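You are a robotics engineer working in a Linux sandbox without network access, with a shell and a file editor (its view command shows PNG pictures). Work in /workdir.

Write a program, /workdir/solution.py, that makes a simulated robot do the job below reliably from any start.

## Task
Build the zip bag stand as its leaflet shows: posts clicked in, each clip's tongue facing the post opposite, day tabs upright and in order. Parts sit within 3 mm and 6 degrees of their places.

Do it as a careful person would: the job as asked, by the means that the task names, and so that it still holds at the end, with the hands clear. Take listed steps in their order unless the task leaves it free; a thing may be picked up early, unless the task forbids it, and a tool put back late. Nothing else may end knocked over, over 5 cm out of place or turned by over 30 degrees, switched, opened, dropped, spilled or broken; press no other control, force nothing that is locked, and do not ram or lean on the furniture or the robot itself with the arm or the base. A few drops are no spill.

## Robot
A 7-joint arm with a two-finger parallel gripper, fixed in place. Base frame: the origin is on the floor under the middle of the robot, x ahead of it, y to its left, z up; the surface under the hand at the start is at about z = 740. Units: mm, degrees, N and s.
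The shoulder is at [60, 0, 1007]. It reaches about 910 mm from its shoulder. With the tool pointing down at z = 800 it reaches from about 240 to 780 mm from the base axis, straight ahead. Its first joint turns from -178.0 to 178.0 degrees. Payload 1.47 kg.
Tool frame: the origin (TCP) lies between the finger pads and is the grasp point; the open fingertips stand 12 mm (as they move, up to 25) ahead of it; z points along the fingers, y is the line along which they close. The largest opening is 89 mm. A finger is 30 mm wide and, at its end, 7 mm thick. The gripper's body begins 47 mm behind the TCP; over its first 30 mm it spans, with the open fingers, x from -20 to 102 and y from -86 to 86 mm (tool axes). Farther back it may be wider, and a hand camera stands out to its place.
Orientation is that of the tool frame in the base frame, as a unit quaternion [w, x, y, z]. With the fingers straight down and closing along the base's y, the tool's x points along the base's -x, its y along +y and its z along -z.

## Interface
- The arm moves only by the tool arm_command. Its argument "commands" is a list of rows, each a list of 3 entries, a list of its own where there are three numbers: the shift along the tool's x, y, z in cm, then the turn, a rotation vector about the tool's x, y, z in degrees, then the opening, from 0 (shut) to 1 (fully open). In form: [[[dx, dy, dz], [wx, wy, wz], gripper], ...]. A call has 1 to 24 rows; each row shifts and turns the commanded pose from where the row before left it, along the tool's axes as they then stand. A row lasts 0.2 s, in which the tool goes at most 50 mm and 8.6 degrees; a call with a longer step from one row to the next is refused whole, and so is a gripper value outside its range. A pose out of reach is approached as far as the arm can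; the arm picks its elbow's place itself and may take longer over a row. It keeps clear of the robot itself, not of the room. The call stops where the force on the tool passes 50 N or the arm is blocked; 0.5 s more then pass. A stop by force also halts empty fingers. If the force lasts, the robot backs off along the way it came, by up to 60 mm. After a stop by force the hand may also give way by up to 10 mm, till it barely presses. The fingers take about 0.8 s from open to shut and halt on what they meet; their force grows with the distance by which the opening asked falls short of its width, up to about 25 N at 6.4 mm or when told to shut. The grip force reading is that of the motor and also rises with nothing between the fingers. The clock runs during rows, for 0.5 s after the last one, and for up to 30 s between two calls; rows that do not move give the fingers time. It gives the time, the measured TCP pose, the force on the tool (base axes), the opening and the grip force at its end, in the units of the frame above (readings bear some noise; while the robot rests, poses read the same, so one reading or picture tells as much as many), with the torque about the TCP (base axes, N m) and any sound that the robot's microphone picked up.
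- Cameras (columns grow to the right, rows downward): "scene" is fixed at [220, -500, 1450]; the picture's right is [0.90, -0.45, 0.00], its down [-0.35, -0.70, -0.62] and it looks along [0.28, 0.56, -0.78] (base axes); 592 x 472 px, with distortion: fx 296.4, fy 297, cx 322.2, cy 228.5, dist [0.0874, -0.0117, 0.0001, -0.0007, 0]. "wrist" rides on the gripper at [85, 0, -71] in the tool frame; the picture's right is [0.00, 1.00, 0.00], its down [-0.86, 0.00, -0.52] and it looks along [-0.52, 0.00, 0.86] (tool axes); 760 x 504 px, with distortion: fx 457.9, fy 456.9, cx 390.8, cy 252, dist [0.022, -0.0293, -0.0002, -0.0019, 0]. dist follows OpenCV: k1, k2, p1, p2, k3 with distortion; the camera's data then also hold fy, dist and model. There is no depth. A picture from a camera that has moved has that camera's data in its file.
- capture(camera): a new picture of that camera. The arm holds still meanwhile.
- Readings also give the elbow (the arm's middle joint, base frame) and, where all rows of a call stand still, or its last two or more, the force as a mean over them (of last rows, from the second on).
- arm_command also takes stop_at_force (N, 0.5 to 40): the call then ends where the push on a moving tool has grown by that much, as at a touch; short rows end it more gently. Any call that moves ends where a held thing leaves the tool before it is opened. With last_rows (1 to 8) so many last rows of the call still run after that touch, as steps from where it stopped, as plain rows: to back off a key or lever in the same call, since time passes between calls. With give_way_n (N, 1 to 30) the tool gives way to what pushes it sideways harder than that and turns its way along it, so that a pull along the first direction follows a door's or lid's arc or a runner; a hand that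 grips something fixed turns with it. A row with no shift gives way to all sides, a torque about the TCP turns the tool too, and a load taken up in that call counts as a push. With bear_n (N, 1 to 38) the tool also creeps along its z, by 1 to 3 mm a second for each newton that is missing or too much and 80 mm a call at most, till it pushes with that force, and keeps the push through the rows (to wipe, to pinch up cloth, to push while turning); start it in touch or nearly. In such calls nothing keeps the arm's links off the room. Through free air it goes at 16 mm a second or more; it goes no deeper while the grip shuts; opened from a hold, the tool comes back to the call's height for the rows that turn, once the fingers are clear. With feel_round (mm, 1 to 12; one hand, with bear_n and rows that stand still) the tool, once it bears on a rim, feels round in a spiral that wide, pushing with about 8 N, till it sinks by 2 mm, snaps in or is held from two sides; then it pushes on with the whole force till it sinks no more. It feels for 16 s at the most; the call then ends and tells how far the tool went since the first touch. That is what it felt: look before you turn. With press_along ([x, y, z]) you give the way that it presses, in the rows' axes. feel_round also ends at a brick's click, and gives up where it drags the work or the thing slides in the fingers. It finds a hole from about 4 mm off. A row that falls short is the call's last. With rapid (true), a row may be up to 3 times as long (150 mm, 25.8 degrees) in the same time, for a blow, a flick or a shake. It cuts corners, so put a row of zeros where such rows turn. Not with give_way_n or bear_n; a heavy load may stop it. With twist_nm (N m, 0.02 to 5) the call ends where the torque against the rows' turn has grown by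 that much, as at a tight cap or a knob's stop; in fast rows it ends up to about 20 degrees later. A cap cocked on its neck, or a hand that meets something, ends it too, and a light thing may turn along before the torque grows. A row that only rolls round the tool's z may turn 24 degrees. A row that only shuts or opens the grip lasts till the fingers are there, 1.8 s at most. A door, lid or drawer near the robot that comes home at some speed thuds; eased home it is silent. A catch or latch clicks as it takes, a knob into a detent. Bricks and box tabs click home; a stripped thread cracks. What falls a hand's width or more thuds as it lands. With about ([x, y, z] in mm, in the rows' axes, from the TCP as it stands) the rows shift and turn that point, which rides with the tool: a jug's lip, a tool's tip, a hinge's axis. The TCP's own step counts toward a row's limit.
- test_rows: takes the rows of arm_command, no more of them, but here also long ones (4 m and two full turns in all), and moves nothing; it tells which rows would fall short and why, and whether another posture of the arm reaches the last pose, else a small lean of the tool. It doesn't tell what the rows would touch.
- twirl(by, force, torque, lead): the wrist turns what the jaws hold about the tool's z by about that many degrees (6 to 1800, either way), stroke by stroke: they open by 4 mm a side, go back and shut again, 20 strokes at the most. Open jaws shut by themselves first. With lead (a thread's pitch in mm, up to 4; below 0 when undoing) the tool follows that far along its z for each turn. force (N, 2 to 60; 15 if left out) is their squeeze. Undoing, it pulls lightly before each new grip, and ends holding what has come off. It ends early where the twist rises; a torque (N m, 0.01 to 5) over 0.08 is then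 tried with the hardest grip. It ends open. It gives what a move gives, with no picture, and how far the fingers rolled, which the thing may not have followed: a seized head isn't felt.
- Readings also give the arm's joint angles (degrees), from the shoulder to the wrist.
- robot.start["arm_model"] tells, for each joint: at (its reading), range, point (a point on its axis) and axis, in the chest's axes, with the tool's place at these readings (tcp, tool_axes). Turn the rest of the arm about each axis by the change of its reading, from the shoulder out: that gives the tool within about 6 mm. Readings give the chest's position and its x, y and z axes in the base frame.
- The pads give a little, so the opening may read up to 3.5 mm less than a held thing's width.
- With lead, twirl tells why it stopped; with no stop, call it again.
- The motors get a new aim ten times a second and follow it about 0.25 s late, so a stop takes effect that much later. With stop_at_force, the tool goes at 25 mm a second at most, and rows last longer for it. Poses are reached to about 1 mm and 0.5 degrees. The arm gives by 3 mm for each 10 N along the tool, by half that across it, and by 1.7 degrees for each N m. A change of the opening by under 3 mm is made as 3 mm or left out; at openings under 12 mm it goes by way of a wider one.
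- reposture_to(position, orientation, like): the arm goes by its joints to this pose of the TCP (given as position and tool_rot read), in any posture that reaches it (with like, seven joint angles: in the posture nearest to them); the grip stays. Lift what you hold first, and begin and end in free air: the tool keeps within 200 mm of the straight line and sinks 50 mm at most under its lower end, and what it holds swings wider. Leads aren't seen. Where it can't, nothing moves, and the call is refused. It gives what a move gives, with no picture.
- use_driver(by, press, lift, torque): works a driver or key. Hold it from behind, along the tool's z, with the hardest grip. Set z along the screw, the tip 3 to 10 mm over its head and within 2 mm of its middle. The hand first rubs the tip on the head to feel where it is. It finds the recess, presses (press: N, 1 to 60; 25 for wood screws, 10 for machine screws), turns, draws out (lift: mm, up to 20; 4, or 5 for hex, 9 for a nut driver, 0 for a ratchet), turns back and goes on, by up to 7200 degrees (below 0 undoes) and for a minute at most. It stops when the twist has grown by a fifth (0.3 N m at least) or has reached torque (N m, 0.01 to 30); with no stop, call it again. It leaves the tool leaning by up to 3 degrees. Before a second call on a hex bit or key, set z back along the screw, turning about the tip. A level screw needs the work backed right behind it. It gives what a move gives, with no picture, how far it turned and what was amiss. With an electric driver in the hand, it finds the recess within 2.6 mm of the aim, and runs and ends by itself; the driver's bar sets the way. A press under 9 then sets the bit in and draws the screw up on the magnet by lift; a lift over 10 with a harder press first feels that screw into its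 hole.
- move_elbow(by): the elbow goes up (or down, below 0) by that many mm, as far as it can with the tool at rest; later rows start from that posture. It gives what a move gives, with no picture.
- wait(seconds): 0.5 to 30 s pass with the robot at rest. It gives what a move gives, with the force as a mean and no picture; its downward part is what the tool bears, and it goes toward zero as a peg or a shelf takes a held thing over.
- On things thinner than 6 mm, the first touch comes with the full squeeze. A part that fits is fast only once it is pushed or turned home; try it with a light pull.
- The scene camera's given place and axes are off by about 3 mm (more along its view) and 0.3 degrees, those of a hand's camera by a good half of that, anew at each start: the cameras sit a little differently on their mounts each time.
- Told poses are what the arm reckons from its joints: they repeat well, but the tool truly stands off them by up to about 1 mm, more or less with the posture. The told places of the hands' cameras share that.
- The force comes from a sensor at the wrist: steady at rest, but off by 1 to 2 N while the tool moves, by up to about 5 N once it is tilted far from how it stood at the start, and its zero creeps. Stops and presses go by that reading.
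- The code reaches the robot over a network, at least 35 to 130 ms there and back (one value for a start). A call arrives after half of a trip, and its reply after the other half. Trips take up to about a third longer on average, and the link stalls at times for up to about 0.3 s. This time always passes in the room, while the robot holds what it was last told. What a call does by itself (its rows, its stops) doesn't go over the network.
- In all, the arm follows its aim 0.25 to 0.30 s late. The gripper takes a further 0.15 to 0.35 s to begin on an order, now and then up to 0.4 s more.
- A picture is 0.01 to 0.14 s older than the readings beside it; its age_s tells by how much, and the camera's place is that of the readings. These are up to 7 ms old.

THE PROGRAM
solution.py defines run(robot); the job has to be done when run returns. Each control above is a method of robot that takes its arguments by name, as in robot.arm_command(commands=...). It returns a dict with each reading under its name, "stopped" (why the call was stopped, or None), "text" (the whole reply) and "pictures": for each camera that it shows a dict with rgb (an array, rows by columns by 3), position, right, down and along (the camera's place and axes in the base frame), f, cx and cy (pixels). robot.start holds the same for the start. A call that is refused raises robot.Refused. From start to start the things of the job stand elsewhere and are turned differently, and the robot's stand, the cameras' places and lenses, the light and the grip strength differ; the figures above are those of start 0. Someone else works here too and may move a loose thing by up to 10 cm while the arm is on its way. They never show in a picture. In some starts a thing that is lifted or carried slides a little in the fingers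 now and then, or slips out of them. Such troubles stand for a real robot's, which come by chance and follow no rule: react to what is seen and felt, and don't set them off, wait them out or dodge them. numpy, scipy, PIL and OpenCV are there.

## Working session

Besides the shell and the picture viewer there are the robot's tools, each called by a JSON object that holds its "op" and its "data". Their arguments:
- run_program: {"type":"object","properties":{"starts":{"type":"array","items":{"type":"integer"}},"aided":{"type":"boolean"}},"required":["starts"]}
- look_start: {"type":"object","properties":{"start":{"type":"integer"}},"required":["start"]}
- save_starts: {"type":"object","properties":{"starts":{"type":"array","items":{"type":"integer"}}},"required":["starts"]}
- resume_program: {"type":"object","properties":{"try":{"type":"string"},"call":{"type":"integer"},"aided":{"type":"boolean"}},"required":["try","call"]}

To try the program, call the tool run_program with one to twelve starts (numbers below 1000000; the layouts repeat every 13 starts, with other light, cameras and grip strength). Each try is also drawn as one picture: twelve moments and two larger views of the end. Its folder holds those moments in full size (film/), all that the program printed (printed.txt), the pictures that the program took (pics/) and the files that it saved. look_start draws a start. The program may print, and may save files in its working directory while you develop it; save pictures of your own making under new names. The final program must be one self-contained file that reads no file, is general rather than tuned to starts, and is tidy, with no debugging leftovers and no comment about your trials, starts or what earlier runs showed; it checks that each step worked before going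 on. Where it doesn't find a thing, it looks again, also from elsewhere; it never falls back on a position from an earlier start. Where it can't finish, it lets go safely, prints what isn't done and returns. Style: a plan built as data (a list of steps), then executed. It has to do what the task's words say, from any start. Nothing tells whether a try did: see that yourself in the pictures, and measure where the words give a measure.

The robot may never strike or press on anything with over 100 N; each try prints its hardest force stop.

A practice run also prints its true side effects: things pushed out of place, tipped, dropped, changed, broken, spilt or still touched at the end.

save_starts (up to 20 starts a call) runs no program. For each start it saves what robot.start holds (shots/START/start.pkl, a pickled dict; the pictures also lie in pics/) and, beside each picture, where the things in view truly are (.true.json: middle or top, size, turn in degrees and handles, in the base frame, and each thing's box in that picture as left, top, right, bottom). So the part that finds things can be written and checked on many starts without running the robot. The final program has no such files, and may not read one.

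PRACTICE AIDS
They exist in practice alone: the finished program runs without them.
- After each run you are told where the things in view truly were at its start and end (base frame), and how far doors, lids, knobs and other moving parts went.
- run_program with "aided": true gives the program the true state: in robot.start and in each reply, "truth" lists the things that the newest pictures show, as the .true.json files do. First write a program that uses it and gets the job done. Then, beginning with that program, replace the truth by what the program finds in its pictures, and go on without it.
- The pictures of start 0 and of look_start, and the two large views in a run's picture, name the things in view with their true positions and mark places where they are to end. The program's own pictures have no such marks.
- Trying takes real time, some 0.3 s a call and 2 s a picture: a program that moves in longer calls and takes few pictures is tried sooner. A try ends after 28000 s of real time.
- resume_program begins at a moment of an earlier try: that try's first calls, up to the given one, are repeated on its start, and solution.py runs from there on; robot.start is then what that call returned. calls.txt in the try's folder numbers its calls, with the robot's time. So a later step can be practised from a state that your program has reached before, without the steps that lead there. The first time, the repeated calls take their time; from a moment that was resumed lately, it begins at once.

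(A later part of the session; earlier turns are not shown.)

```bash
cd /workdir; wc -l src/*; ls runs | tail -20; cat dev/build.py; cat dev/x_log.py
```

```text
   219 src/10_geometry.py
    45 src/20_hand.py
   372 src/30_vision.py
   265 src/40_world.py
   327 src/50_arm.py
   245 src/60_grasp.py
   568 src/70_build.py
  2041 total
022_start87
022_start89
024_start84
025_start101
025_start103
025_start93
025_start94
025_start96
025_start98
025_start99
026_start104
026_start105
026_start108
026_start110
026_start113
026_start114
026_start115
026_start116
027_start116
028_start116
import sys,glob
s=''.join(open(f).read() for f in sorted(glob.glob('/workdir/src/*.py')))
for extra in sys.argv[1:]: s+='\n\n'+open(extra).read()
open('/workdir/solution.py','w').write(s)
compile(s,'solution.py','exec'); print(len(s.splitlines()),'lines')
import pickle,time,json,functools,resource,traceback
np.set_printoptions(suppress=True,linewidth=200,precision=1)
_LOG=open('log.txt','a'); _S=dict(depth=0,t=0.0,n=0,pic=0,truth=[])
def log(*a): print('%6.1f c%-4d'%(_S['t'],_S['n']),'  '*_S['depth'],*a,file=_LOG,flush=True)
def _p(T): return '%s r%s'%(T[:3,3].round(1),Rotation.from_matrix(T[:3,:3]).as_rotvec(degrees=True).round(1))
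def _d(A,B):
    return 'd%s r%s'%((B[:3,3]-A[:3,3]).round(2).tolist(),Rotation.from_matrix(B[:3,:3]@A[:3,:3].T).as_rotvec(degrees=True).round(1).tolist())
def _wrap(cls,name,pre=None,post=None):
    f=getattr(cls,name)
    @functools.wraps(f)
    def g(self,*a,**k):
        st=pre(self,*a,**k) if pre else None
        if isinstance(st,str): log(name,st)
        _S['depth']+=1
        try: r=f(self,*a,**k)
        except Setback as e:
            if not getattr(e,'logged',0): log('!!',name,'SETBACK',e); e.logged=1
            raise
        finally: _S['depth']-=1
        if post:
            s=post(self,r,st,*a,**k)
            if s: log(name,'->',s)
        return r
    setattr(cls,name,g)
def _save(b,name):
    w=b.world; th=w.things
    pickle.dump(dict(things=[(t.shape.name,t.pose,t.seat) for t in th],clutter=w.clutter,scenery=w.scenery,walls=w.walls,errors=b.arm.errors,done={k:th.index(v) for k,v in b.done.items() if v in th},n=_S['n'],joints=b.arm.joints),open(name,'wb'))
_tilt=lambda T:np.degrees(np.arccos(np.clip(-T[2,2],-1,1)))
def _do(b,s):
    _save(b,'w_%s.pkl'%s.what.replace(' ','_')); return '======== '+s.what+' cpu %.0f rss %d'%(time.process_time(),resource.getrusage(0).ru_maxrss/1e3)
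_wrap(Builder,'do',_do)
_wrap(Builder,'survey',lambda b:'',lambda b,r,st:'%s err %s base %s'%({s.name:len(b.world.all(s)) for s in KIT if len(b.world.all(s))!=KIT[s]},np.round(b.arm.errors,2).tolist(),_p(b.world.base.pose)))
_wrap(Builder,'choose',None,lambda b,r,st,s:'%s at %s cost %.1f tilt %.0f/%.0f open %.0f/%.0f'%('direct' if r[1] else 'RELAY',r[0].thing.place.round(),r[0].cost,_tilt(r[0].pick),_tilt(r[0].goal@r[0].hold),r[0].opening,r[0].width))
_wrap(Builder,'nudge',lambda b,t,l:'%s %s limit %.1f'%(t.shape.name,t.place.round(),l))
for _n in 'pick lift lay_down line_up seat press inspect recover withdraw release'.split():
    if hasattr(Builder,_n): _wrap(Builder,_n,lambda b,*a,**k:'')
_wrap(Builder,'rescan',lambda b,a,*r:str(a.round().tolist()),lambda b,r,st,*a:'%s'%({s.name:len(b.world.all(s)) for s in KIT if len(b.world.all(s))!=KIT[s]}))
_wrap(Builder,'measure_grip',lambda b,*a,**k:b.grip.copy(),lambda b,r,st,*a,**k:'pic %d sup %.2f '%(_S['pic'],_S.get('sup',0))+_d(st,b.grip))
_wrap(Builder,'locate_base',lambda b,*a,**k:b.world.base.pose.copy(),lambda b,r,st,*a,**k:'sup %.2f '%_S.get('sup',0)+_d(st,b.world.base.pose))
_wrap(Builder,'sighted',None,lambda b,r,st,s,*a,**k:'%s %s %s'%(s.what,r is not None and b.sits(s,r),_S.get('rec')))
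def _rec(w,r,st,shape,pose,views,*a,**k):
    _S['rec']='sup %.2f '%r.support+_d(pose,r.pose)
    if len(views)==1 and a and a[0] and a[0][0].seat is None: return 'pic %d %s '%(_S['pic'],shape.name)+_S['rec']
_wrap(World,'recognise',None,_rec)
_fit=fit
def fit(*a,**k):
    m=_fit(*a,**k); _S['sup']=m.support; return m
def _gl(a,r,st,target,*s,**k):
    rd=a.reading
    if k or rd['stopped'] or r.strip('[]None'):
        return 'short %s F%s w%.1f %s %s %s'%((target[:3,3]-a.pose[:3,3]).round(1),np.array(rd['wrist_force']),a.width,k,'STOP '+str(rd['stopped'])[:50] if rd['stopped'] else '',r if r.strip('[]None') else '')
_wrap(Arm,'glide',None,_gl)
_wrap(Arm,'grip',None,lambda a,r,st,w:'%.1f: %.1f F%s'%(w,a.width,np.array(a.reading['wrist_force'])))
_wrap(Arm,'reach',None,lambda a,r,st,t,*s:None if r else 'FAILED '+_d(a.pose,t)+a.reading['text'][:200])
class _Proxy:
    def __init__(s,robot): s.r=robot; s.Refused=robot.Refused; s.start=robot.start
    def __getattr__(s,n):
        def f(**k):
            _S['n']+=1
            try: o=getattr(s.r,n)(**k)
            except s.Refused as e:
                log('refused',n,np.round(k.get('like',0)),str(e)[:100]); raise
            _S['t']=o.get('time_s',_S['t']); _S['last']=o
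            if o.get('pictures'): _S['pic']+=1
            if n=='capture':
                v=_S['b'].arm; _S['truth']=((o.get('truth') or [])+_S['truth'])[:40]
                print(json.dumps(dict(pic=_S['pic'],joints=v.joints.tolist(),width=v.width,truth=o.get('truth'))),file=open('caps.jsonl','a'))
            if n!='arm_command' and (o.get('heard') or o.get('stopped')): log(n,o.get('heard'),o.get('stopped'))
            return o
        return f
_init=Builder.__init__
def _binit(b,robot): _init(b,robot); _S['b']=b
Builder.__init__=_binit
_run=run
def run(robot):
    try: _run(_Proxy(robot))
    except Exception: log(traceback.format_exc()); raise
    finally: log('END cpu %.0f rss %d'%(time.process_time(),resource.getrusage(0).ru_maxrss/1e3)); _save(_S['b'],'w_end.pkl')
_wrap(Arm,'feel_round',lambda a,*r:a.pose.copy(),lambda a,r,st,*k:_d(st,a.pose)+' F%s '%np.array(a.reading['wrist_force'])+str(a.reading['stopped'])+' '+str(a.reading.get('heard'))+' | '+a.reading['text'].split('\n')[0][:200])

_print=print
def print(*a,**k):
    if k or 'one' in str(a[0])[:8] or 'built' in str(a[0]): _print(str(a[0])[:60],*a[1:],**k) if not k else _print(*a,**k)

def _near(shape,place):
    T=[x for x in (_S.get('truth') or []) if shape.name.split()[-1] in x['name']]
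    x=min(T,key=lambda x:np.linalg.norm(place-x['centre']),default=None)
    return 'truth %s t%s y%s'%(x['centre'],x['tilt'],x['yaw']) if x else ''
def _fs(w,r,st,views,place,doubted=None):
    new=[t for t in w.things if t not in st]
    return 'pic %d at %s %d views %s | '%(_S['pic'],place.round(),len(views),'doubted '+doubted.shape.name if doubted else 'suspect')+'; '.join('%s %s t%.0f y%.0f %s'%(t.shape.name,t.place.round(1),np.degrees(np.arccos(np.clip(t.pose[2,2],-1,1))),np.degrees(np.arctan2(t.pose[1,0],t.pose[0,0])),_near(t.shape,t.place)) for t in new)+' lacking %s'%[s.name for s in w.lacking]
def _fs0(w,*a):
    _save(_S['b'],'w_s%d.pkl'%_S['pic']); return list(w.things)
_wrap(World,'find_stray',_fs0,_fs)

_pn=plan_nudge
def plan_nudge(t,w,a,l):
    n=_pn(t,w,a,l); log('plan_nudge',n and (n.on_top,n.shift.round(),n.place.round(),n.tool[:3,2].round(1))); return n
_wrap(Builder,'ease',lambda b,c:(b.arm.aim.copy(),b.arm.force-c),lambda b,r,st,c:'F%s -> F%s '%(st[1],b.arm.force-c)+_d(st[0],b.arm.aim))
```

```bash
cd /workdir; cat src/10_geometry* src/20_hand*
```

```text
"""Builds the zip bag stand as its leaflet shows.

The hand camera surveys the table. The kit's parts are found by fitting their shapes to the
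pictures' edges, and all else becomes a cloud of obstacle points. Each step of PLAN is then
done by picking a part, seating it under force guard and checking it in a new picture.
Lengths are in mm, angles in degrees, forces in N, and poses are 4 x 4 matrices.
"""
import contextlib
import functools
import itertools
from collections import Counter, namedtuple

import cv2
import numpy as np
from scipy import ndimage
from scipy.sparse import csgraph
from scipy.spatial import cKDTree
from scipy.spatial.transform import Rotation

TABLE = 740.0
X, Y, Z = np.eye(3)
SAME = np.eye(4)
inverse = np.linalg.inv


# ---------------------------------------------------------------- geometry

def unit(vectors):
    return vectors / np.maximum(np.linalg.norm(vectors, axis=-1, keepdims=True), 1e-9)


def dot(a, b):
    return (a * b).sum(-1)


def frame(position=(0, 0, 0), axes=np.eye(3)):
    position = np.asarray(position, float)
    pose = np.zeros(np.broadcast_shapes(position.shape[:-1], axes.shape[:-2]) + (4, 4))
    pose[..., :3, :3], pose[..., :3, 3], pose[..., 3, 3] = axes, position, 1
    return pose


def rotation(axis, degrees):
    cross = np.cross(np.eye(3), unit(np.asarray(axis, float))[..., None, :])
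    angle = np.radians(degrees)[..., None, None]
    return np.eye(3) + np.sin(angle) * cross + (1 - np.cos(angle)) * (cross @ cross)


def spin(axis, degrees):
    return frame(axes=rotation(axis, degrees))


def raised(pose, height):
    return frame(np.multiply.outer(height, Z)) @ pose


def twist(motion):
    """The pose reached by a shift (first three numbers) and a rotation vector (last three)."""
    return frame(motion[..., :3], rotation(motion[..., 3:], np.linalg.norm(motion[..., 3:], axis=-1)))


def moved(pose, motion, axes=np.eye(3)):
    """The pose shifted along the given axes and turned about them at its own origin."""
    pivot = frame(pose[:3, 3], axes)
    return pivot @ twist(motion) @ inverse(pivot) @ pose


def turned(pose, vectors):
    return vectors @ np.swapaxes(pose[..., :3, :3], -1, -2)


def placed(pose, points):
    return turned(pose, points) + pose[..., None, :3, 3]


def apart(a, b):
    """The distance and the angle between poses."""
    cosine = ((a[..., :3, :3] * b[..., :3, :3]).sum((-1, -2)) - 1) / 2
    return np.linalg.norm(a[..., :3, 3] - b[..., :3, 3], axis=-1), np.degrees(np.arccos(np.clip(cosine, -1, 1)))


def grid(*axes):
    return np.array(list(itertools.product(*axes)), float)


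def spaced(low, high, step):
    """The middles of equal pieces of a span, each about one step long."""
    count = max(1, round((high - low) / step))
    return low + (np.arange(count) + 0.5) * (high - low) / count


# ---------------------------------------------------------------- shapes

FACES = np.array([[0, 1, 3, 2], [4, 6, 7, 5], [0, 4, 5, 1], [2, 3, 7, 6], [0, 2, 6, 4], [1, 5, 7, 3]])
NO_SOLIDS = np.zeros((0, 8, 3))


def block(x, y, z, at=(0, 0, 0), foot=None):
    """A box's corners. A span is a width or (low, high); foot is its width in x at the bottom."""
    corners = grid(*[(-span / 2, span / 2) if np.isscalar(span) else span for span in (x, y, z)])
    if foot:
        corners[::2, 0] = np.sign(corners[::2, 0]) * foot / 2
    return corners + at


def planes(solids):
    """The outward normals and the offsets of the blocks' faces."""
    faces = solids[:, FACES]
    normals = unit(np.cross(faces[:, :, 2] - faces[:, :, 0], faces[:, :, 3] - faces[:, :, 1]))
    return normals, dot(normals, faces[:, :, 0])


def outside(points, solids):
    """How far points lie outside the nearest block; below zero they are inside."""
    normals, offsets = planes(solids)
    heights = points.reshape(-1, 3) @ normals.reshape(-1, 3).T - offsets.ravel()
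    return heights.reshape(points.shape[:-1] + offsets.shape).max(-1).min(-1, initial=1e3)


def hidden(eye, points, solids):
    """Which points the blocks hide from the eye."""
    normals, offsets = planes(solids)
    rate = ((points - eye) @ normals.reshape(-1, 3).T).reshape((len(points),) + offsets.shape) + 1e-9
    along = (offsets - 0.1 - normals @ eye) / rate
    enter, leave = np.where(rate < 0, along, 0).max(-1), np.where(rate > 0, along, 1).min(-1)
    return (enter < leave).any(-1)


def surface(solids, step):
    """Points spread over the blocks' outer faces, and their normals."""
    points, normals = [], []
    for face, normal in zip(solids[:, FACES].reshape(-1, 4, 3), planes(solids)[0].reshape(-1, 3)):
        u, v = grid(*[np.linspace(0, 1, 2 + int(np.linalg.norm(face[k] - face[0]) / step)) for k in (1, 3)]).T
        points.append(np.stack([(1 - u) * (1 - v), u * (1 - v), u * v, (1 - u) * v], 1) @ face)
        normals.append(np.tile(normal, (len(u), 1)))
    points, normals = np.vstack(points), np.vstack(normals)
    free = outside(points + 0.2 * normals, solids) > 0
    return points[free], normals[free]


class Shape:
    """A thing made of blocks, with its edges and colours as the camera should find them.

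    holes are cut out of the solids, and the faces inside the dark blocks are darker than the rest.
    twins are the turns that leave the thing as it is, doubles those that leave it nearly so.
    rests are the turns in which it can lie on a level top; grips are the axes to grip it across, with its widths.
    seam tells that a line shows where the first block joins the others.
    """

    def __init__(self, name, tint, solids, holes=NO_SOLIDS, dark=NO_SOLIDS, twins=(), doubles=(), rests=(), grips=(),
                 seam=False):
        self.name, self.tint, self.grips, self.seam = name, tint, grips, seam
        self.solids, self.holes, self.dark = np.array(solids), np.array(holes), np.array(dark)
        self.twins, self.doubles = np.array([SAME, *twins]), np.array([SAME, *doubles])
        self.corners = self.solids.reshape(-1, 3)
        self.radius = np.linalg.norm(self.corners, axis=1).max()
        self.rests = [raised(rest, -placed(rest, self.corners)[:, 2].min()) for rest in rests or [SAME]]
        self.skin = surface(self.solids, 3)[0]
        self.trace_edges()
        points, normals = surface(self.solids, max(3, self.radius / 25))
        inner = cKDTree(self.edges).query(points)[0] > 1.9
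        self.patches, self.patch_normals = points[inner], normals[inner]
        self.patch_dark = outside(self.patches, np.vstack([self.holes, self.dark])) < 0.1

    def filled(self, points):
        return (outside(points, self.solids) < 0) & (outside(points, self.holes) > 0)

    def trace_edges(self):
        """Samples the outer creases, the rims of holes and the seam."""
        samples = []
        blocks = np.vstack([self.solids, self.holes])
        for index, (corners, normals) in enumerate(zip(blocks, planes(blocks)[0])):
            for a, b in itertools.combinations(range(6), 2):
                if a // 2 != b // 2:
                    start, end = corners[np.intersect1d(FACES[a], FACES[b])]
                    length = np.linalg.norm(end - start)
                    samples += [(start + s * unit(end - start), unit(end - start), normals[a], normals[b],
                                 np.full(3, index >= len(self.solids)))
                                for s in spaced(0, length, max(3, length / 20, self.radius / 40))]
        points, tangents, first, second, rim = np.array(samples).transpose(1, 0, 2)
        beside = points[:, None] + 0.2 * grid((-1, 1), (-1, 1)) @ np.stack([first, second], 1)
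        count = self.filled(beside).sum(1)
        border = (count == 2) & (outside(beside[:, 0], self.solids[:1]) < 0) & self.seam
        keep = (count == 1) | border
        self.edges, self.tangents = points[keep], tangents[keep]
        self.sides, self.marked = np.stack([first, second], 1)[keep], (border | (rim[:, 0] > 0))[keep]


HALF_TURN = spin(Z, 180)
COLUMNS = (-115, 0, 115)
FAR, NEAR, FRONT = 60, -36, -68
SOCKETS, SLOTS = grid(COLUMNS, (FAR, NEAR), [0]), grid(COLUMNS, [FRONT], [0])
RINGS, RACK_SOCKETS, HOLDER_SLOTS = grid(COLUMNS, [0], [0]), grid((-29, 29), (-52, 0, 52), [0]), grid([0], (-38, 0, 38), [0])
MOUNTS = [block(31.8, 21.8, (18, 38), at) for at in SOCKETS] + [block(53.4, 11.8, (18, 30), at) for at in SLOTS]
POST_FOOT = block(22, 12, (-65, -45))
LETTERING = [block(31, 0.1, (1, 18), (0, y, 0)) for y in (-2.08, 2.08)]
TAB_LEANS = frame(-23 * Z) @ spin(X, np.array([-8, 8])) @ frame(23 * Z)

BASE = Shape("base", "wood", [block(340, 160, (0, 18))] + MOUNTS, dark=MOUNTS, doubles=[HALF_TURN])
RACK = Shape("post rack", "grey", [block(100, 136, (0, 8))] + [block(30, 20, (8, 30), at) for at in RACK_SOCKETS],
             holes=[block(24, 14, (8, 30), at) for at in RACK_SOCKETS], twins=[HALF_TURN])
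HOLDER = Shape("tab holder", "grey", [block(64, 104, (0, 6))] + [block(53, 11, (6, 20), at) for at in HOLDER_SLOTS],
               twins=[HALF_TURN])
POST = Shape("post", "white", [POST_FOOT, block(22, 12, (-45, 65)), block(30, 18, (-15, -9))], dark=[POST_FOOT],
             twins=[HALF_TURN], doubles=[spin(Y, 180)], rests=[spin(X, 92.3), SAME, spin(Y, 93.1)], grips=[(0, 22), (1, 12)],
             seam=True)
RAIL = Shape("rail", "grey", [block(33.6, 23.6, 14, at) for at in RINGS] + [block(81.4, 14, 14, (x, 0, 0)) for x in (-57.5, 57.5)],
             holes=[block(24.6, 14.6, 14, at) for at in RINGS], twins=[HALF_TURN, spin(X, 180), spin(Y, 180)],
             rests=[SAME, spin(X, 90)], grips=[(1, 14), (1, 23.6), (2, 14)])
CLIP = Shape("clip", "green", [block(28.7, 26.6, (9.5, 13.5)), block(28.7, (-5.4, 13.3), (-13.5, 9.5)),
                               block(28, (-13.3, -8.4), (-11.5, 9.5), foot=16.5)],
             holes=[block(23.5, 13.5, (-13.5, 9.5), (0, 3.95, 0))],
             doubles=[frame(axes=axes) for axes in Rotation.create_group("O").as_matrix() if np.trace(axes) < 2.9],
             rests=[SAME, spin(X, 180), spin(X, 90), spin(X, -90), spin(Y, 90), spin(Y, -90)], grips=[(0, 28.7), (1, 26.6), (2, 27)],
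             seam=True)
TABS = MON, TUE, WED = [
    Shape(f"{day} tab", tint, [block(44.7, 4, 46)], dark=LETTERING, twins=[HALF_TURN], doubles=TAB_LEANS,
          rests=[SAME, spin(X, -90)], grips=[(0, 44.7), (1, 4), (2, 46)])
    for day, tint in (("MON", "yellow"), ("TUE", "red"), ("WED", "blue"))]


# ---------------------------------------------------------------- the hand

WIDEST = 88.8
CAMERA = frame((85, 0, -71), np.array([[0, 1, 0], [-0.8566, 0, -0.5161], [-0.5161, 0, 0.8566]]).T)


def fingertip(width):
    """How far the fingertips stand ahead of the TCP at an opening."""
    return np.sqrt(55 ** 2 - (width / 2 - 9) ** 2) - 30


def fingers(width):
    """The fingers and their links as blocks in the tool frame."""
    sections = [(30, 0, 7, -8, 0), (30, 0, 14.5, -41, -6.5), (34, 1, 21, -55, -39), (34, 1, 36, -72, -52)]
    return np.array([block(across, sorted(side * (width / 2 + np.array([inner, outer]))), fingertip(width) + np.array([back, front]))
                     for across, inner, outer, back, front in sections for side in (-1, 1)])


def hand(width):
    """The fingers, the gripper's body, its plug, the wrist and the camera with its stalk."""
    body = [block(40, max(102, width + 84), (-100, -47)), block(76, 104, (-153, -77)), block((-66, -34), 50, (-140, -86)),
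            block(90, 90, (-295, -150)), block((30, 100), 18, (-118, -80)), placed(CAMERA, block(28, 28, (-28, 0)))]
    return np.vstack([fingers(width), body])


def balls(solids, largest=np.inf):
    """Spheres that fill the blocks, and spheres of no size at their corners: the centres and radii."""
    centres, radii = [solids.reshape(-1, 3)], [np.zeros(8 * len(solids))]
    for corners in solids:
        spans = corners[[4, 2, 1]] - corners[0]
        lengths = np.linalg.norm(spans, axis=1)
        radius = min(lengths.min() / 2, largest)
        steps = grid(*[np.linspace(radius, length - radius, 1 + int(np.ceil((length - 2.1 * radius) / (1.3 * radius))))
                       for length in lengths])
        centres.append(corners[0] + steps @ unit(spans))
        radii.append(np.full(len(steps), 1.12 * radius))
    return np.vstack(centres), np.concatenate(radii)


@functools.cache
def hand_balls(width, first=0, end=None):
    """The spheres of some of the hand's blocks."""
    return balls(hand(width)[first:end])
```

```bash
cd /workdir; cat src/70_build*
```

```text
# ---------------------------------------------------------------- the job

Step = namedtuple("Step", "what shape seat entry push")
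SIDES, ROWS = dict(zip(COLUMNS, ("left", "middle", "right"))), {FAR: "back", NEAR: "front"}

# The leaflet's steps in order: the part's seat in the base's frame, how far it slides in, and the push that ends it.
# A tab stands loose in its slot, so it is only set down.
PLAN = (
    [Step(f"{ROWS[y]} {SIDES[x]} post", POST, frame((x, y, 83)), 20, 24) for y in ROWS for x in SIDES]
    + [Step(f"{ROWS[y]} rail", RAIL, frame((0, y, 81)), 74, 8) for y in ROWS]
    + [Step(f"{ROWS[y]} {SIDES[x]} clip", CLIP, frame((x, y, 139.6)) @ facing @ frame(-3.95 * Y), 22, 12)
       for y, facing in ((FAR, SAME), (NEAR, HALF_TURN)) for x in SIDES]
    + [Step(tab.name, tab, frame((x, FRONT, 41)), 12, 0) for tab, x in zip(TABS, COLUMNS)])

NEARLY = np.array([3, 3, 0.3, 0.2, 0.2, 3])
STANDING = np.array([3, 3, 0.5, 0.05, 0.05, 1])
IN_HAND = np.array([8, 0.7, 8, 0.5, 8, 0.5])
SLIDING = np.array([8, 0.7, 8, 0.05, 0.1, 0.05])
SEATED = np.array([2, 2, 2, 2, 2, 2])


class Builder:
    """Looks, picks and seats. While a part is held, grip is its pose in the tool frame."""

    EYE_HEIGHT = 1170

    def __init__(self, robot):
        self.arm, self.world = Arm(robot), World()
        self.held, self.grip, self.held_width, self.misses, self.nudges = None, SAME, 0.0, 0, 0
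        self.done, self.doubts = {}, []
        self.chance = np.random.default_rng(0)

    @property
    def load(self):
        """The blocks of the held part in the tool frame."""
        return placed(self.grip, self.held.shape.solids) if self.held else NO_SOLIDS

    @property
    def body(self):
        return balls(np.vstack([hand(self.arm.opening), self.load]))

    # ------------------------------------------------------------ getting about

    def headroom(self, pose, least, body, obstacles):
        """The lowest height over a pose, from the least on, at which the hand has room all round."""
        heights = least + np.arange(0.0, 110, 10)
        tools = raised(pose, heights)
        room = obstacles.room(placed(tools, body[0]), body[1], 26)
        return heights[np.where(self.arm.kinematics.in_reach(tools), room, -np.inf).argmax()]

    def rise_clear(self, body, obstacles):
        height = self.headroom(self.arm.aim, 0, body, obstacles)
        if height:
            self.arm.feel(raised(self.arm.aim, height), 8, 5)

    def set_opening(self, width):
        """Opens or shuts the empty fingers, after rising till they have room for that."""
        if abs(width - self.arm.opening) > 1:
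            sweep = [hand(width)] + [fingers(between) for between in np.linspace(self.arm.opening, width, 5)]
            self.rise_clear(balls(np.vstack(sweep)), self.world.obstacles())
            self.arm.grip(width)

    def go_above(self, pose, lift, obstacles=None):
        """Takes the tool to a height over a pose, in a posture from which it can go straight down."""
        arm, body, obstacles = self.arm, self.body, obstacles or self.world.obstacles([self.held])
        self.rise_clear(body, obstacles)
        self.check_hold()
        height = self.headroom(pose, lift, body, obstacles)
        if height == lift or arm.kinematics.column(pose, height, obstacles, arm.joints)[0] is None:
            arm.travel(pose, lift, body, obstacles)
        else:
            arm.travel(pose, height, body, obstacles)
            if arm.feel(raised(pose, lift), 5, 5) > 5:
                raise Setback("the way down is not free", pose[:3, 3])

    # ------------------------------------------------------------ looking

    def look(self, eye, target, heading, obstacles):
        """Takes a picture from an eye point, with the picture's top towards a heading; None if the hand cannot get there."""
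        along = unit(target - eye)
        right = unit(np.cross(along, rotation(Z, heading)[:, 0]))
        pose = frame(eye, np.array([right, np.cross(along, right), along]).T) @ inverse(CAMERA)
        centres, radii = self.body
        if obstacles.room(placed(pose, centres), radii, 30) < 30:
            return None
        try:
            self.go_above(pose, 0, obstacles)
        except NoWay:
            return None
        return self.arm.view(self.load)

    def look_around(self, target, distance, headings):
        obstacles = self.world.obstacles([self.held])
        views = [self.look(target + distance * rotation(Z, heading) @ [0.5, 0, 0.87], target, heading, obstacles) for heading in headings]
        return [view for view in views if view]

    def scan(self, area):
        """Pictures from an uneven grid over an area; where the hand cannot be overhead, it looks from further in."""
        views, obstacles = [], self.world.obstacles([self.held])
        if not self.held:
            self.set_opening(0)
        for row, x in enumerate(spaced(*area[:, 0], 115)):
            for y in spaced(*area[:, 1], 120)[::(-1) ** row]:
                spot = np.array([x, y]) + self.chance.uniform(-22, 22, 2)
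                for share in (0, 0.15, 0.3, 0.45):
                    eye = np.r_[spot + share * (Arm.HOME - spot), self.EYE_HEIGHT]
                    view = self.look(eye, np.r_[(spot + eye[:2]) / 2, TABLE], 0, obstacles)
                    if view:
                        views.append(view)
                        break
        return views

    def survey(self):
        """Maps the table, corrects the camera's place on the hand by the base's edges, and finds the kit."""
        world, arm = self.world, self.arm
        arm.reach(raised(arm.aim, max(0, 1080 - arm.aim[2, 3])))
        views = self.scan(np.array([[380.0, -340], [800, 380]]))
        world.map_walls(views)
        views += self.scan(np.array([[380.0, -580], [800, -340]])) + self.scan(np.array([[800.0, -340], [900, 380]]))
        world.map_walls(views)
        if not world.find_base(views, WORKSPACE):
            raise Setback("the base was not found")
        self.make_map(views, self.look_around(world.base.place, 400, (-130, -65, 65, 130)))

    def make_map(self, views, side_views):
        world, arm = self.world, self.arm
        arm.errors = calibrate([world.base], views + side_views, arm.errors, (8, 5, 3, 2, 1.5, 1))
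        world.find_parts(views, WORKSPACE)
        arm.errors = calibrate(world.things, views + side_views, arm.errors, (3, 2, 1.5, 1))
        world.find_parts(views, WORKSPACE)
        cloud = edge_cloud(views)
        world.find_clutter(cloud, WORKSPACE)
        world.scenery = world.foreign(cloud[cloud[:, 2] > TABLE])

    def rescan(self, area):
        """Maps an area anew, and looks closely at parts that are in doubt and at what might be a lost one."""
        world = self.world
        earlier = list(world.things)
        trusted = [thing.pose for thing in earlier if np.linalg.norm(thing.place[:2] - area.mean(0)) > 10]
        views = self.scan(np.clip(area, [[380, -640], [690, -330]], [[590, 130], [900, 440]]))
        if within(world.base.place, area + [[-120], [120]]):
            world.find_base(views, np.clip(area + [[-250], [250]], *WORKSPACE))
        world.find_parts(views, area, self.held, 0.44 if area is WORKSPACE else 0.52)
        for step in PLAN:
            if step.what not in self.done and step.shape in world.lacking:
                world.admit(step.shape, self.goals(step)[:1], views, spread=SEATED)
        cloud = edge_cloud(views)
        world.find_clutter(cloud, area, self.held)
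        if not self.held:
            for thing in [thing for thing in world.things if thing.shape.grips and thing.seat is None]:
                distances, angles = apart(np.array(trusted), thing.pose)
                if not ((distances < 4) & (angles < 5)).any():
                    world.find_stray(self.look_closely(thing.place, views), thing.place, thing)
            for thing in earlier:
                if thing.shape in world.lacking and all(apart(thing.pose, other.pose)[0] > 10 for other in world.all(thing.shape)):
                    world.find_stray(self.look_closely(thing.place, views), thing.place, thing)
            for place in itertools.islice(world.suspects(cloud[within(cloud, area)], views), 4):
                if world.lacking:
                    world.find_stray(self.look_closely(place, views), place)

    def look_closely(self, place, views):
        """Pictures of a place from all sides, made up by the nearest of the given ones."""
        close = self.look_around(place, 250, range(-160, 161, 80)) + self.look_around(place, 320, range(120, -121, -80))
        return views_of(frame(place), close + views, 12)

    def locate_base(self, views):
        """Corrects the base's pose by fresh views."""
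        world = self.world
        others = np.vstack([world.solids(world.base.pose, [world.base, self.held] + world.built), placed(self.arm.pose, self.load)])
        match = fit(Assembly(world.built), world.base.pose, views, others, STANDING, reaches=(4, 3, 2, 1.2, 0.8, 0.6))
        if match.support < 0.5:
            raise Setback("the base is not where it was seen", world.base.place)
        world.move_base(match.pose)

    # ------------------------------------------------------------ choosing a grasp

    def goals(self, step):
        return self.world.base.pose @ step.seat @ step.shape.twins

    def free_spot(self):
        """A place on the table in front of the robot with room around it."""
        spots = grid(range(380, 520, 20), range(-300, 300, 20), [TABLE + 10])
        room = np.minimum(170, self.world.obstacles([self.held]).tree.query(spots)[0])
        return spots[(room - 0.05 * np.linalg.norm(spots[:, :2] - Arm.HOME, axis=1)).argmax()] - 10 * Z

    def layings(self, shape):
        """The poses in which a part may be laid down on a free spot, by its rests, its turns and its twins. Tabs lie flat."""
        turns = frame(self.free_spot()) @ spin(Z, np.arange(0.0, 360, 90))
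        rests = np.array(shape.rests[1:] if shape in TABS else shape.rests)
        return turns[:, None] @ rests[:, None, None] @ shape.twins[:2]

    def plan_relay(self, parts, step, limit, fineness):
        """The best grasp that lays a part down where, or in such a way that, it is easier to take to its seat.

        Its cost takes in that of the next grasp. Where there is none, a laying must at least right the part somewhat.
        """
        world, arm, layings, best = self.world, self.arm, self.layings(step.shape), None
        onward = [plan_grasp(Thing(step.shape, pose), self.goals(step), world, arm, 10) for pose in layings[:, :, 0].reshape(-1, 4, 4)]
        costs = np.repeat([grasp.cost + 2 if grasp else np.inf for grasp in onward], layings.shape[2])
        layings = layings.reshape(-1, 4, 4)
        for part in parts:
            tolls = np.where(np.isinf(costs) & (layings[:, 2, 2] > part.pose[2, 2] + 0.5), 9, costs)
            some = np.isfinite(tolls)
            best = plan_grasp(part, layings[some], world, arm, best.cost - 0.5 if best else limit, fineness, tolls[some]) or best
        return best

    def best_grasp(self, parts, step):
        """The best grasp of any of the parts, and whether it leads straight to the seat. Awkward ones are sought more finely."""
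        best, direct = None, False
        for fineness in (1, 3):
            for part in parts:
                grasp = plan_grasp(part, self.goals(step), self.world, self.arm, best.cost - 0.5 if best else COSTLIEST, fineness)
                best, direct = (grasp, True) if grasp else (best, direct)
            if not best or best.cost > 6:
                grasp = self.plan_relay(parts, step, best.cost - 0.5 if best else COSTLIEST, fineness)
                best, direct = (grasp, False) if grasp else (best, direct)
            if best and best.cost < 9:
                break
        return best, direct

    def choose(self, step):
        """The grasp for a step, and whether it leads straight to the seat.

        Parts by the base go first, as the growing stand hems them in. Where all grasps are bad, a part is moved into the open.
        """
        loose = sorted(self.world.loose(step.shape), key=lambda part: np.linalg.norm(part.place[:2] - Arm.HOME))
        for parts, bearable in ((list(filter(self.world.lies_by_base, loose)), 12), (loose, COSTLIEST)):
            best, direct = self.best_grasp(parts, step) if parts else (None, False)
            for part in parts if not best or best.cost > 12 else []:
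                self.nudge(part, best.cost - 3 * self.nudges if best else 2 * COSTLIEST)
            if best and best.cost < bearable:
                return best, direct
        raise Shortage(f"no {step.shape.name} can be taken")

    def placing(self, goals):
        """The index of the goal that is best reached with the part as it is held, or None."""
        kinematics, obstacles, hold = self.arm.kinematics, self.world.obstacles([self.held]), inverse(self.grip)
        costs = placings(hold[None], self.held_width, goals, obstacles, kinematics)[0]
        costs += [kinematics.column(goal @ hold, CLEARING, obstacles, self.arm.joints)[1] for goal in goals]
        return int(np.argmin(costs)) if np.isfinite(min(costs)) else None

    # ------------------------------------------------------------ taking up and laying down

    def pick(self, grasp):
        """Takes a part up, after a close look at how it lies."""
        arm, world, thing = self.arm, self.world, grasp.thing
        world.failed_grasps.append(grasp.pick)
        self.set_opening(grasp.opening)
        self.go_above(grasp.pick, HOVER)
        match = world.recognise(thing.shape, thing.pose, [arm.view()], [thing], NEARLY, loyalty=0.12)
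        if match.support < 0.5:
            raise Setback(f"the {thing.shape.name} is not where it was seen", thing.place)
        (distance, angle), before, thing.pose = apart(match.pose, thing.pose), thing.pose, match.pose
        if distance > 5 or angle > 6:
            raise Setback(f"the {thing.shape.name} lies otherwise than it seemed")
        yaw = Rotation.from_matrix(thing.pose[:3, :3] @ before[:3, :3].T).as_rotvec(degrees=True)[2]
        pick = frame(thing.place) @ spin(Z, yaw) @ frame(-before[:3, 3]) @ grasp.pick
        arm.reach(raised(pick, HOVER))
        if arm.feel(raised(pick, 6)) > 4:
            raise Setback("the fingers met something", thing.place)
        arm.feel(raised(pick, -5 if lies_flat(thing.shape, thing.pose) else 0), stride=1)
        if arm.reading["stopped"]:
            arm.relax(0.3 - pick[2, 2] * (fingertip(grasp.width) - fingertip(grasp.opening)))
        grip = inverse(arm.aim) @ pick @ inverse(grasp.hold)
        arm.grip(0)
        if not -2.5 < arm.width - grasp.width < 5:
            arm.grip(grasp.opening)
            raise Setback(f"the fingers did not close squarely on the {thing.shape.name}", thing.place)
        self.held, self.grip, self.held_width, self.misses, self.nudges = thing, grip, grasp.width, 0, 0
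        self.lift()
        world.failed_grasps.pop()
        self.measure_grip(arm.view())

    def nudge(self, thing, limit):
        """Moves a part into the open with the shut fingers, if there is a way that costs less than the limit."""
        arm, nudge = self.arm, plan_nudge(thing, self.world, self.arm, limit)
        if nudge:
            self.nudges += 1
            self.world.failed_grasps.append(nudge.tool)
            self.set_opening(0)
            self.go_above(nudge.tool, HOVER)
            if arm.feel(raised(nudge.tool, 3 * nudge.on_top), 3) < 3:
                if nudge.on_top and arm.feel(raised(nudge.tool, -11), 3, 1) > 3:
                    arm.relax()
                    arm.glide(raised(arm.aim, -2))
                arm.feel(frame(nudge.shift) @ arm.aim, 9 if nudge.on_top else 4, 3)
            raise Setback(f"the {thing.shape.name} had to be moved into the open", nudge.place)

    def lift(self):
        """Raises the held part, first drawing it out from under anything that might overhang it. One that catches is put back."""
        arm, world, shifts = self.arm, self.world, level_shifts(range(0, 61, 10))
        centres, radii = balls(placed(arm.aim, self.load))
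        columns = np.linspace(shifts + 12 * Z, shifts + 108 * Z, 9)[:, :, None] + centres
        overhead = Obstacles(np.vstack([world.clutter] + [part.skin for part in world.built]), TABLE)
        room = overhead.gap(columns, radii, 16).min(0)
        if room[0] < 6:
            centres, radii = self.body
            ways = np.linspace(shifts / 6, shifts, 6)[:, :, None] + placed(raised(arm.aim, 3), centres)
            free = world.obstacles([self.held], hollow=True).gap(ways, radii, 1).min(0) > -1.5
            shift = shifts[np.where(free, room - 0.1 * np.linalg.norm(shifts, axis=1), -99).argmax()]
            arm.feel(raised(arm.aim, 3))
            arm.feel(frame(shift) @ arm.aim, 6, 3)
        start, thing = arm.aim, self.held
        short = arm.feel(raised(start, HOVER), 7, 5)
        self.check_hold()
        if short > 10:
            arm.feel(start)
            self.release()
            raise Setback(f"the {thing.shape.name} caught on something", thing.place)

    def check_hold(self):
        if self.held and self.arm.width < self.held_width - 3.5:
            self.world.things.remove(self.held)
            name, self.held = self.held.shape.name, None
            raise Setback(f"the {name} slipped out", self.arm.pose[:3, 3])

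    def measure_grip(self, view):
        """Finds how the held part sits between the fingers, trying further afield if it has slid.

        The outline of a small part tells little of its turn, so that has to show clearly to be believed.
        """
        shape, pads, best = self.held.shape, frame((0, 0, 15)), Match(SAME, 0.0)
        others = np.vstack([NO_SOLIDS] + [part.solids for part in self.world.built])
        slides = sorted(grid((0, -7, 7), (0, -7, 7), (0, -12, 12, -25, 25, -45, 45)), key=lambda slide: np.abs(slide).sum())
        for x, z, angle in slides:
            firm = shape.radius < 50 and not angle
            guess = view.tool @ pads @ frame((x, 0, z)) @ spin(Y, angle) @ inverse(pads) @ self.grip
            match = fit(shape, guess, [view], others, SLIDING if firm else IN_HAND, view.tool[:3, :3], (3, 2, 1.2, 0.8, 0.6))
            merit = match.support - (0.12 if shape.radius < 50 and angle else 0)
            best = Match(match.pose, merit) if merit > best.support + 0.04 else best
            if best.support > 0.72:
                break
        if best.support < 0.45:
            raise Setback(f"the {shape.name} cannot be made out in the fingers")
        self.grip = inverse(view.tool) @ best.pose

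    def release(self):
        """Lets the held part go and rises clear of it. Returns a picture taken on the way.

        The fingers first open by just a little, since a quick opening flicks a light part.
        """
        arm, thing = self.arm, self.held
        thing.pose, self.held = arm.pose @ self.grip, None
        arm.grip(arm.width + 3.8)
        arm.grip(self.held_width + 10)
        arm.feel(raised(arm.aim, 30), 8, 5)
        view = arm.view()
        arm.feel(raised(arm.aim, CLEARING - 30), 8, 5)
        return view

    def lay_down(self, goal=None):
        """Lays the held part on a free spot, at the given pose or else however suits the grip."""
        arm, thing = self.arm, self.held
        for goals in self.layings(thing.shape) if goal is None else []:
            index = self.placing(goals.reshape(-1, 4, 4))
            if index is not None:
                goal = goals.reshape(-1, 4, 4)[index]
                break
        if goal is None:
            put = frame(self.free_spot()) @ spin(X, 180)
            goal = put @ self.grip
            goal = raised(goal, TABLE - np.vstack([placed(goal, thing.shape.corners), placed(put, fingers(0)[0])])[:, 2].min())
        put = goal @ inverse(self.grip)
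        self.go_above(put, CLEARING)
        arm.feel(raised(put, 4))
        arm.feel(raised(put, -3), 2, 0.7)
        self.check_hold()
        view = self.release()
        match = self.world.recognise(thing.shape, goal, [view], [thing], loyalty=0.12)
        if match.support < 0.5:
            raise Setback(f"the {thing.shape.name} is not seen where it was laid", thing.place)
        thing.pose = match.pose

    # ------------------------------------------------------------ seating

    def go_round(self, pose):
        """Goes round the stand to the front of a pose. A tab that fell between the rows would be out of reach."""
        base = self.world.base.pose
        (x, y, _), (column, _, height) = placed(inverse(base), np.array([self.arm.pose[:3, 3], pose[:3, 3]]))
        side, front = np.copysign(220, x), FRONT - 55
        corners = [(side, 120)] * int(y > FAR and abs(x) < 180) + [(side, front), (column, front)] * int(y > FRONT + 20)
        for corner in corners:
            with contextlib.suppress(NoWay):
                self.go_above(frame(placed(base, np.array([[*corner, height]]))[0], pose[:3, :3]), 0)

    def line_up(self, step):
        """Brings the held part just over its seat, by pictures that show both. Returns the tool's pose for the seat."""
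        arm, twin = self.arm, self.placing(self.goals(step))
        if twin is None:
            raise Setback("the grip does not suit the seat")
        put = self.goals(step)[twin] @ inverse(self.grip)
        if step.shape in TABS:
            self.go_round(raised(put, CLEARING))
        self.go_above(put, CLEARING)
        for _ in range(3):
            arm.feel(raised(put, step.entry + 10), 4, 5)
            self.check_hold()
            view = arm.view()
            self.measure_grip(view)
            if looks_down(put):
                self.locate_base([view])
            before, put = put, self.goals(step)[twin] @ inverse(self.grip)
            distance, angle = apart(before, put)
            if distance < 4 and angle < 3:
                arm.feel(raised(put, step.entry + 7))
                return frame(np.clip(put[:3, 3] - arm.pose[:3, 3], -1.5, 1.5) * [1, 1, 0]) @ put
            if distance > 12 or angle > 10:
                break
            arm.feel(raised(put, step.entry + 20))
        raise Setback("the part or the base has shifted")

    def slide_in(self, step, put):
        """Slides the held part down, feeling round for the way if it catches. Returns the seat's pose if it got well in."""
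        arm = self.arm
        arm.feel(raised(put, 2), 5, 2)
        if 5 < arm.pose[2, 3] - put[2, 3] < step.entry + 5:
            arm.feel_round(2.5, 8)
            arm.relax()
            put = raised(arm.aim, put[2, 3] - arm.aim[2, 3])
            if arm.pose[2, 3] - put[2, 3] > 5:
                arm.feel(raised(put, 2), 5, 2)
        return put if arm.pose[2, 3] - put[2, 3] < max(5, step.entry / 2) else None

    def seat(self, step):
        """Slides the held part into its seat, pushes it home and lets it go. One that jams is drawn out, if it comes freely."""
        arm, thing, over = self.arm, self.held, self.line_up(step)
        calm, put = arm.force, self.slide_in(step, over)
        self.check_hold()
        if put is None:
            arm.relax()
            if arm.feel(raised(over, step.entry + 15), 7, 2) < 16:
                raise Setback("the part did not find its seat", *([thing.place] if self.misses else []))
            put = raised(arm.aim, over[2, 3] - arm.aim[2, 3])
        if step.push:
            heard = arm.glide(raised(put, -step.push - 2), 1.5, stop_at_force=step.push)
            arm.relax()
        else:
            self.ease(calm)
            heard = arm.glide(raised(arm.aim, put[2, 3] - arm.aim[2, 3] - 1.2), 0.5, stop_at_force=2)
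        self.check_hold()
        view = self.release()
        self.count_in(step, thing, "snap" in heard)
        pose = self.sighted(step, [view])
        if pose is None or not self.sits(step, pose):
            self.inspect([step], thing.place, 300)

    def ease(self, calm):
        """Moves the held tab off the wall of its slot, which would tip it as it is let go; calm is the force in free air."""
        arm, normal = self.arm, (self.arm.aim @ self.grip)[:3, 1]
        arm.glide(raised(arm.aim, 0.4))
        for overshoot in (0.6, 0.4, 0.3):
            push = (arm.force - calm) @ normal
            if abs(push) > 0.5:
                arm.glide(frame((0.35 * push + overshoot * np.sign(push)) * normal) @ arm.aim)

    def count_in(self, step, thing, clicked):
        """Counts a part as built in. A post that was not heard to click is pressed first."""
        thing.seat, self.done[step.what] = step.seat, thing
        self.world.move_base(self.world.base.pose)
        if step.shape is POST and not clicked:
            self.press(step)

    def press(self, step):
        """Presses on a part's top with the shut fingers."""
        arm, thing, obstacles = self.arm, self.done[step.what], self.world.obstacles()
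        top = frame(np.r_[thing.place[:2], thing.solids[..., 2].max() + fingertip(0)])
        tools = top @ spin(Z, np.arange(0.0, 360, 90)) @ spin(X, 180)
        tool = min(tools, key=lambda tool: arm.kinematics.column(tool, 40, obstacles, arm.joints)[1])
        self.set_opening(0)
        self.go_above(tool, 40)
        arm.feel(raised(tool, -2), 4, 2)
        arm.glide(raised(arm.aim, -25), 1.5, stop_at_force=1.4 * step.push)
        arm.relax()
        arm.reach(raised(tool, 50))

    def sits(self, step, pose):
        """Whether a pose is that of a step's seat, as nearly as pictures can tell. A leaning tab may yet lean further."""
        shift, angle = pose[:3, 3] - self.goals(step)[0, :3, 3], apart(pose, self.goals(step))[1].min()
        return np.hypot(*shift[:2]) < 4 and -5 < shift[2] < 2.5 and angle < (6 if step.push else 4.2)

    def sighted(self, step, views):
        """Where the views show a step's part near its seat, or None."""
        thing = self.done[step.what]
        match = self.world.recognise(thing.shape, thing.pose, views, [thing], SEATED, loyalty=0.12)
        return match.pose if match.support > 0.5 else None

    def inspect(self, steps, target, distance):
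        """Looks at built parts from several sides; those that are not at their seats count as loose again."""
        self.set_opening(0)
        views = self.look_around(target, distance, (-160, -115, -60, 0, 60, 115, 160))
        self.locate_base(views)
        poses = [(step, self.sighted(step, views)) for step in steps]
        amiss = [(step, pose) for step, pose in poses if pose is None or not self.sits(step, pose)]
        for step, pose in amiss:
            thing = self.done.pop(step.what)
            thing.seat, thing.pose = None, thing.pose if pose is None else pose
            if pose is None or step.push:
                self.doubts.append(around(thing.place))
        if amiss:
            raise Setback("not in its seat: " + ", ".join(step.what for step, _ in amiss))

    # ------------------------------------------------------------ the whole

    def recover(self):
        """Gets the hand out into the open and looks at the places in doubt."""
        arm = self.arm
        self.check_hold()
        arm.relax()
        arm.feel(raised(arm.aim, np.clip(900 - arm.aim[2, 3], 1, 80)), 12, 5)
        if self.held and self.misses > 1:
            self.doubts.append(around(self.free_spot()))
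            self.lay_down()
        while self.doubts:
            area = self.doubts[-1]
            self.rescan(area)
            self.doubts = [other for other in self.doubts if not within(other, area + [[-50], [50]]).all()]

    def do(self, step):
        """Does a step, unless a part is found to be in its seat after all."""
        for thing in self.world.loose(step.shape):
            if not self.held and self.sits(step, thing.pose):
                return self.count_in(step, thing, False)
        while not self.held:
            grasp, direct = self.choose(step)
            self.pick(grasp)
            if not direct:
                self.lay_down(grasp.goal)
        self.seat(step)

    def build(self):
        """Works through the plan, taking it up again after each setback, till all is checked or too much has gone wrong."""
        setbacks = Counter()
        while setbacks[len(self.done)] < 12:
            try:
                if self.world.floor > TABLE:
                    self.survey()
                elif setbacks:
                    self.recover()
                for step in PLAN:
                    if step.what not in self.done:
                        self.do(step)
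                self.inspect(PLAN, self.world.base.place + 70 * Z, 380)
                return True
            except Setback as setback:
                print(f"After {len(self.done)} parts: {setback}")
                self.misses += 1
                setbacks[len(self.done)] += setback.weight
                self.doubts += setback.doubts
        return False

    def withdraw(self):
        """Lays down what is held and takes the hand up and away."""
        if self.held:
            self.lay_down()
        self.go_above(frame((*Arm.HOME, 1050)) @ spin(X, 180), 0)


def run(robot):
    builder = Builder(robot)
    checked = builder.build()
    try:
        builder.withdraw()
    except Setback as setback:
        print(f"On withdrawing: {setback}")
    missing = [step.what for step in PLAN if step.what not in builder.done]
    print("The stand is built." if checked else "Not done: " + ", ".join(missing + ["the last check"]))
```

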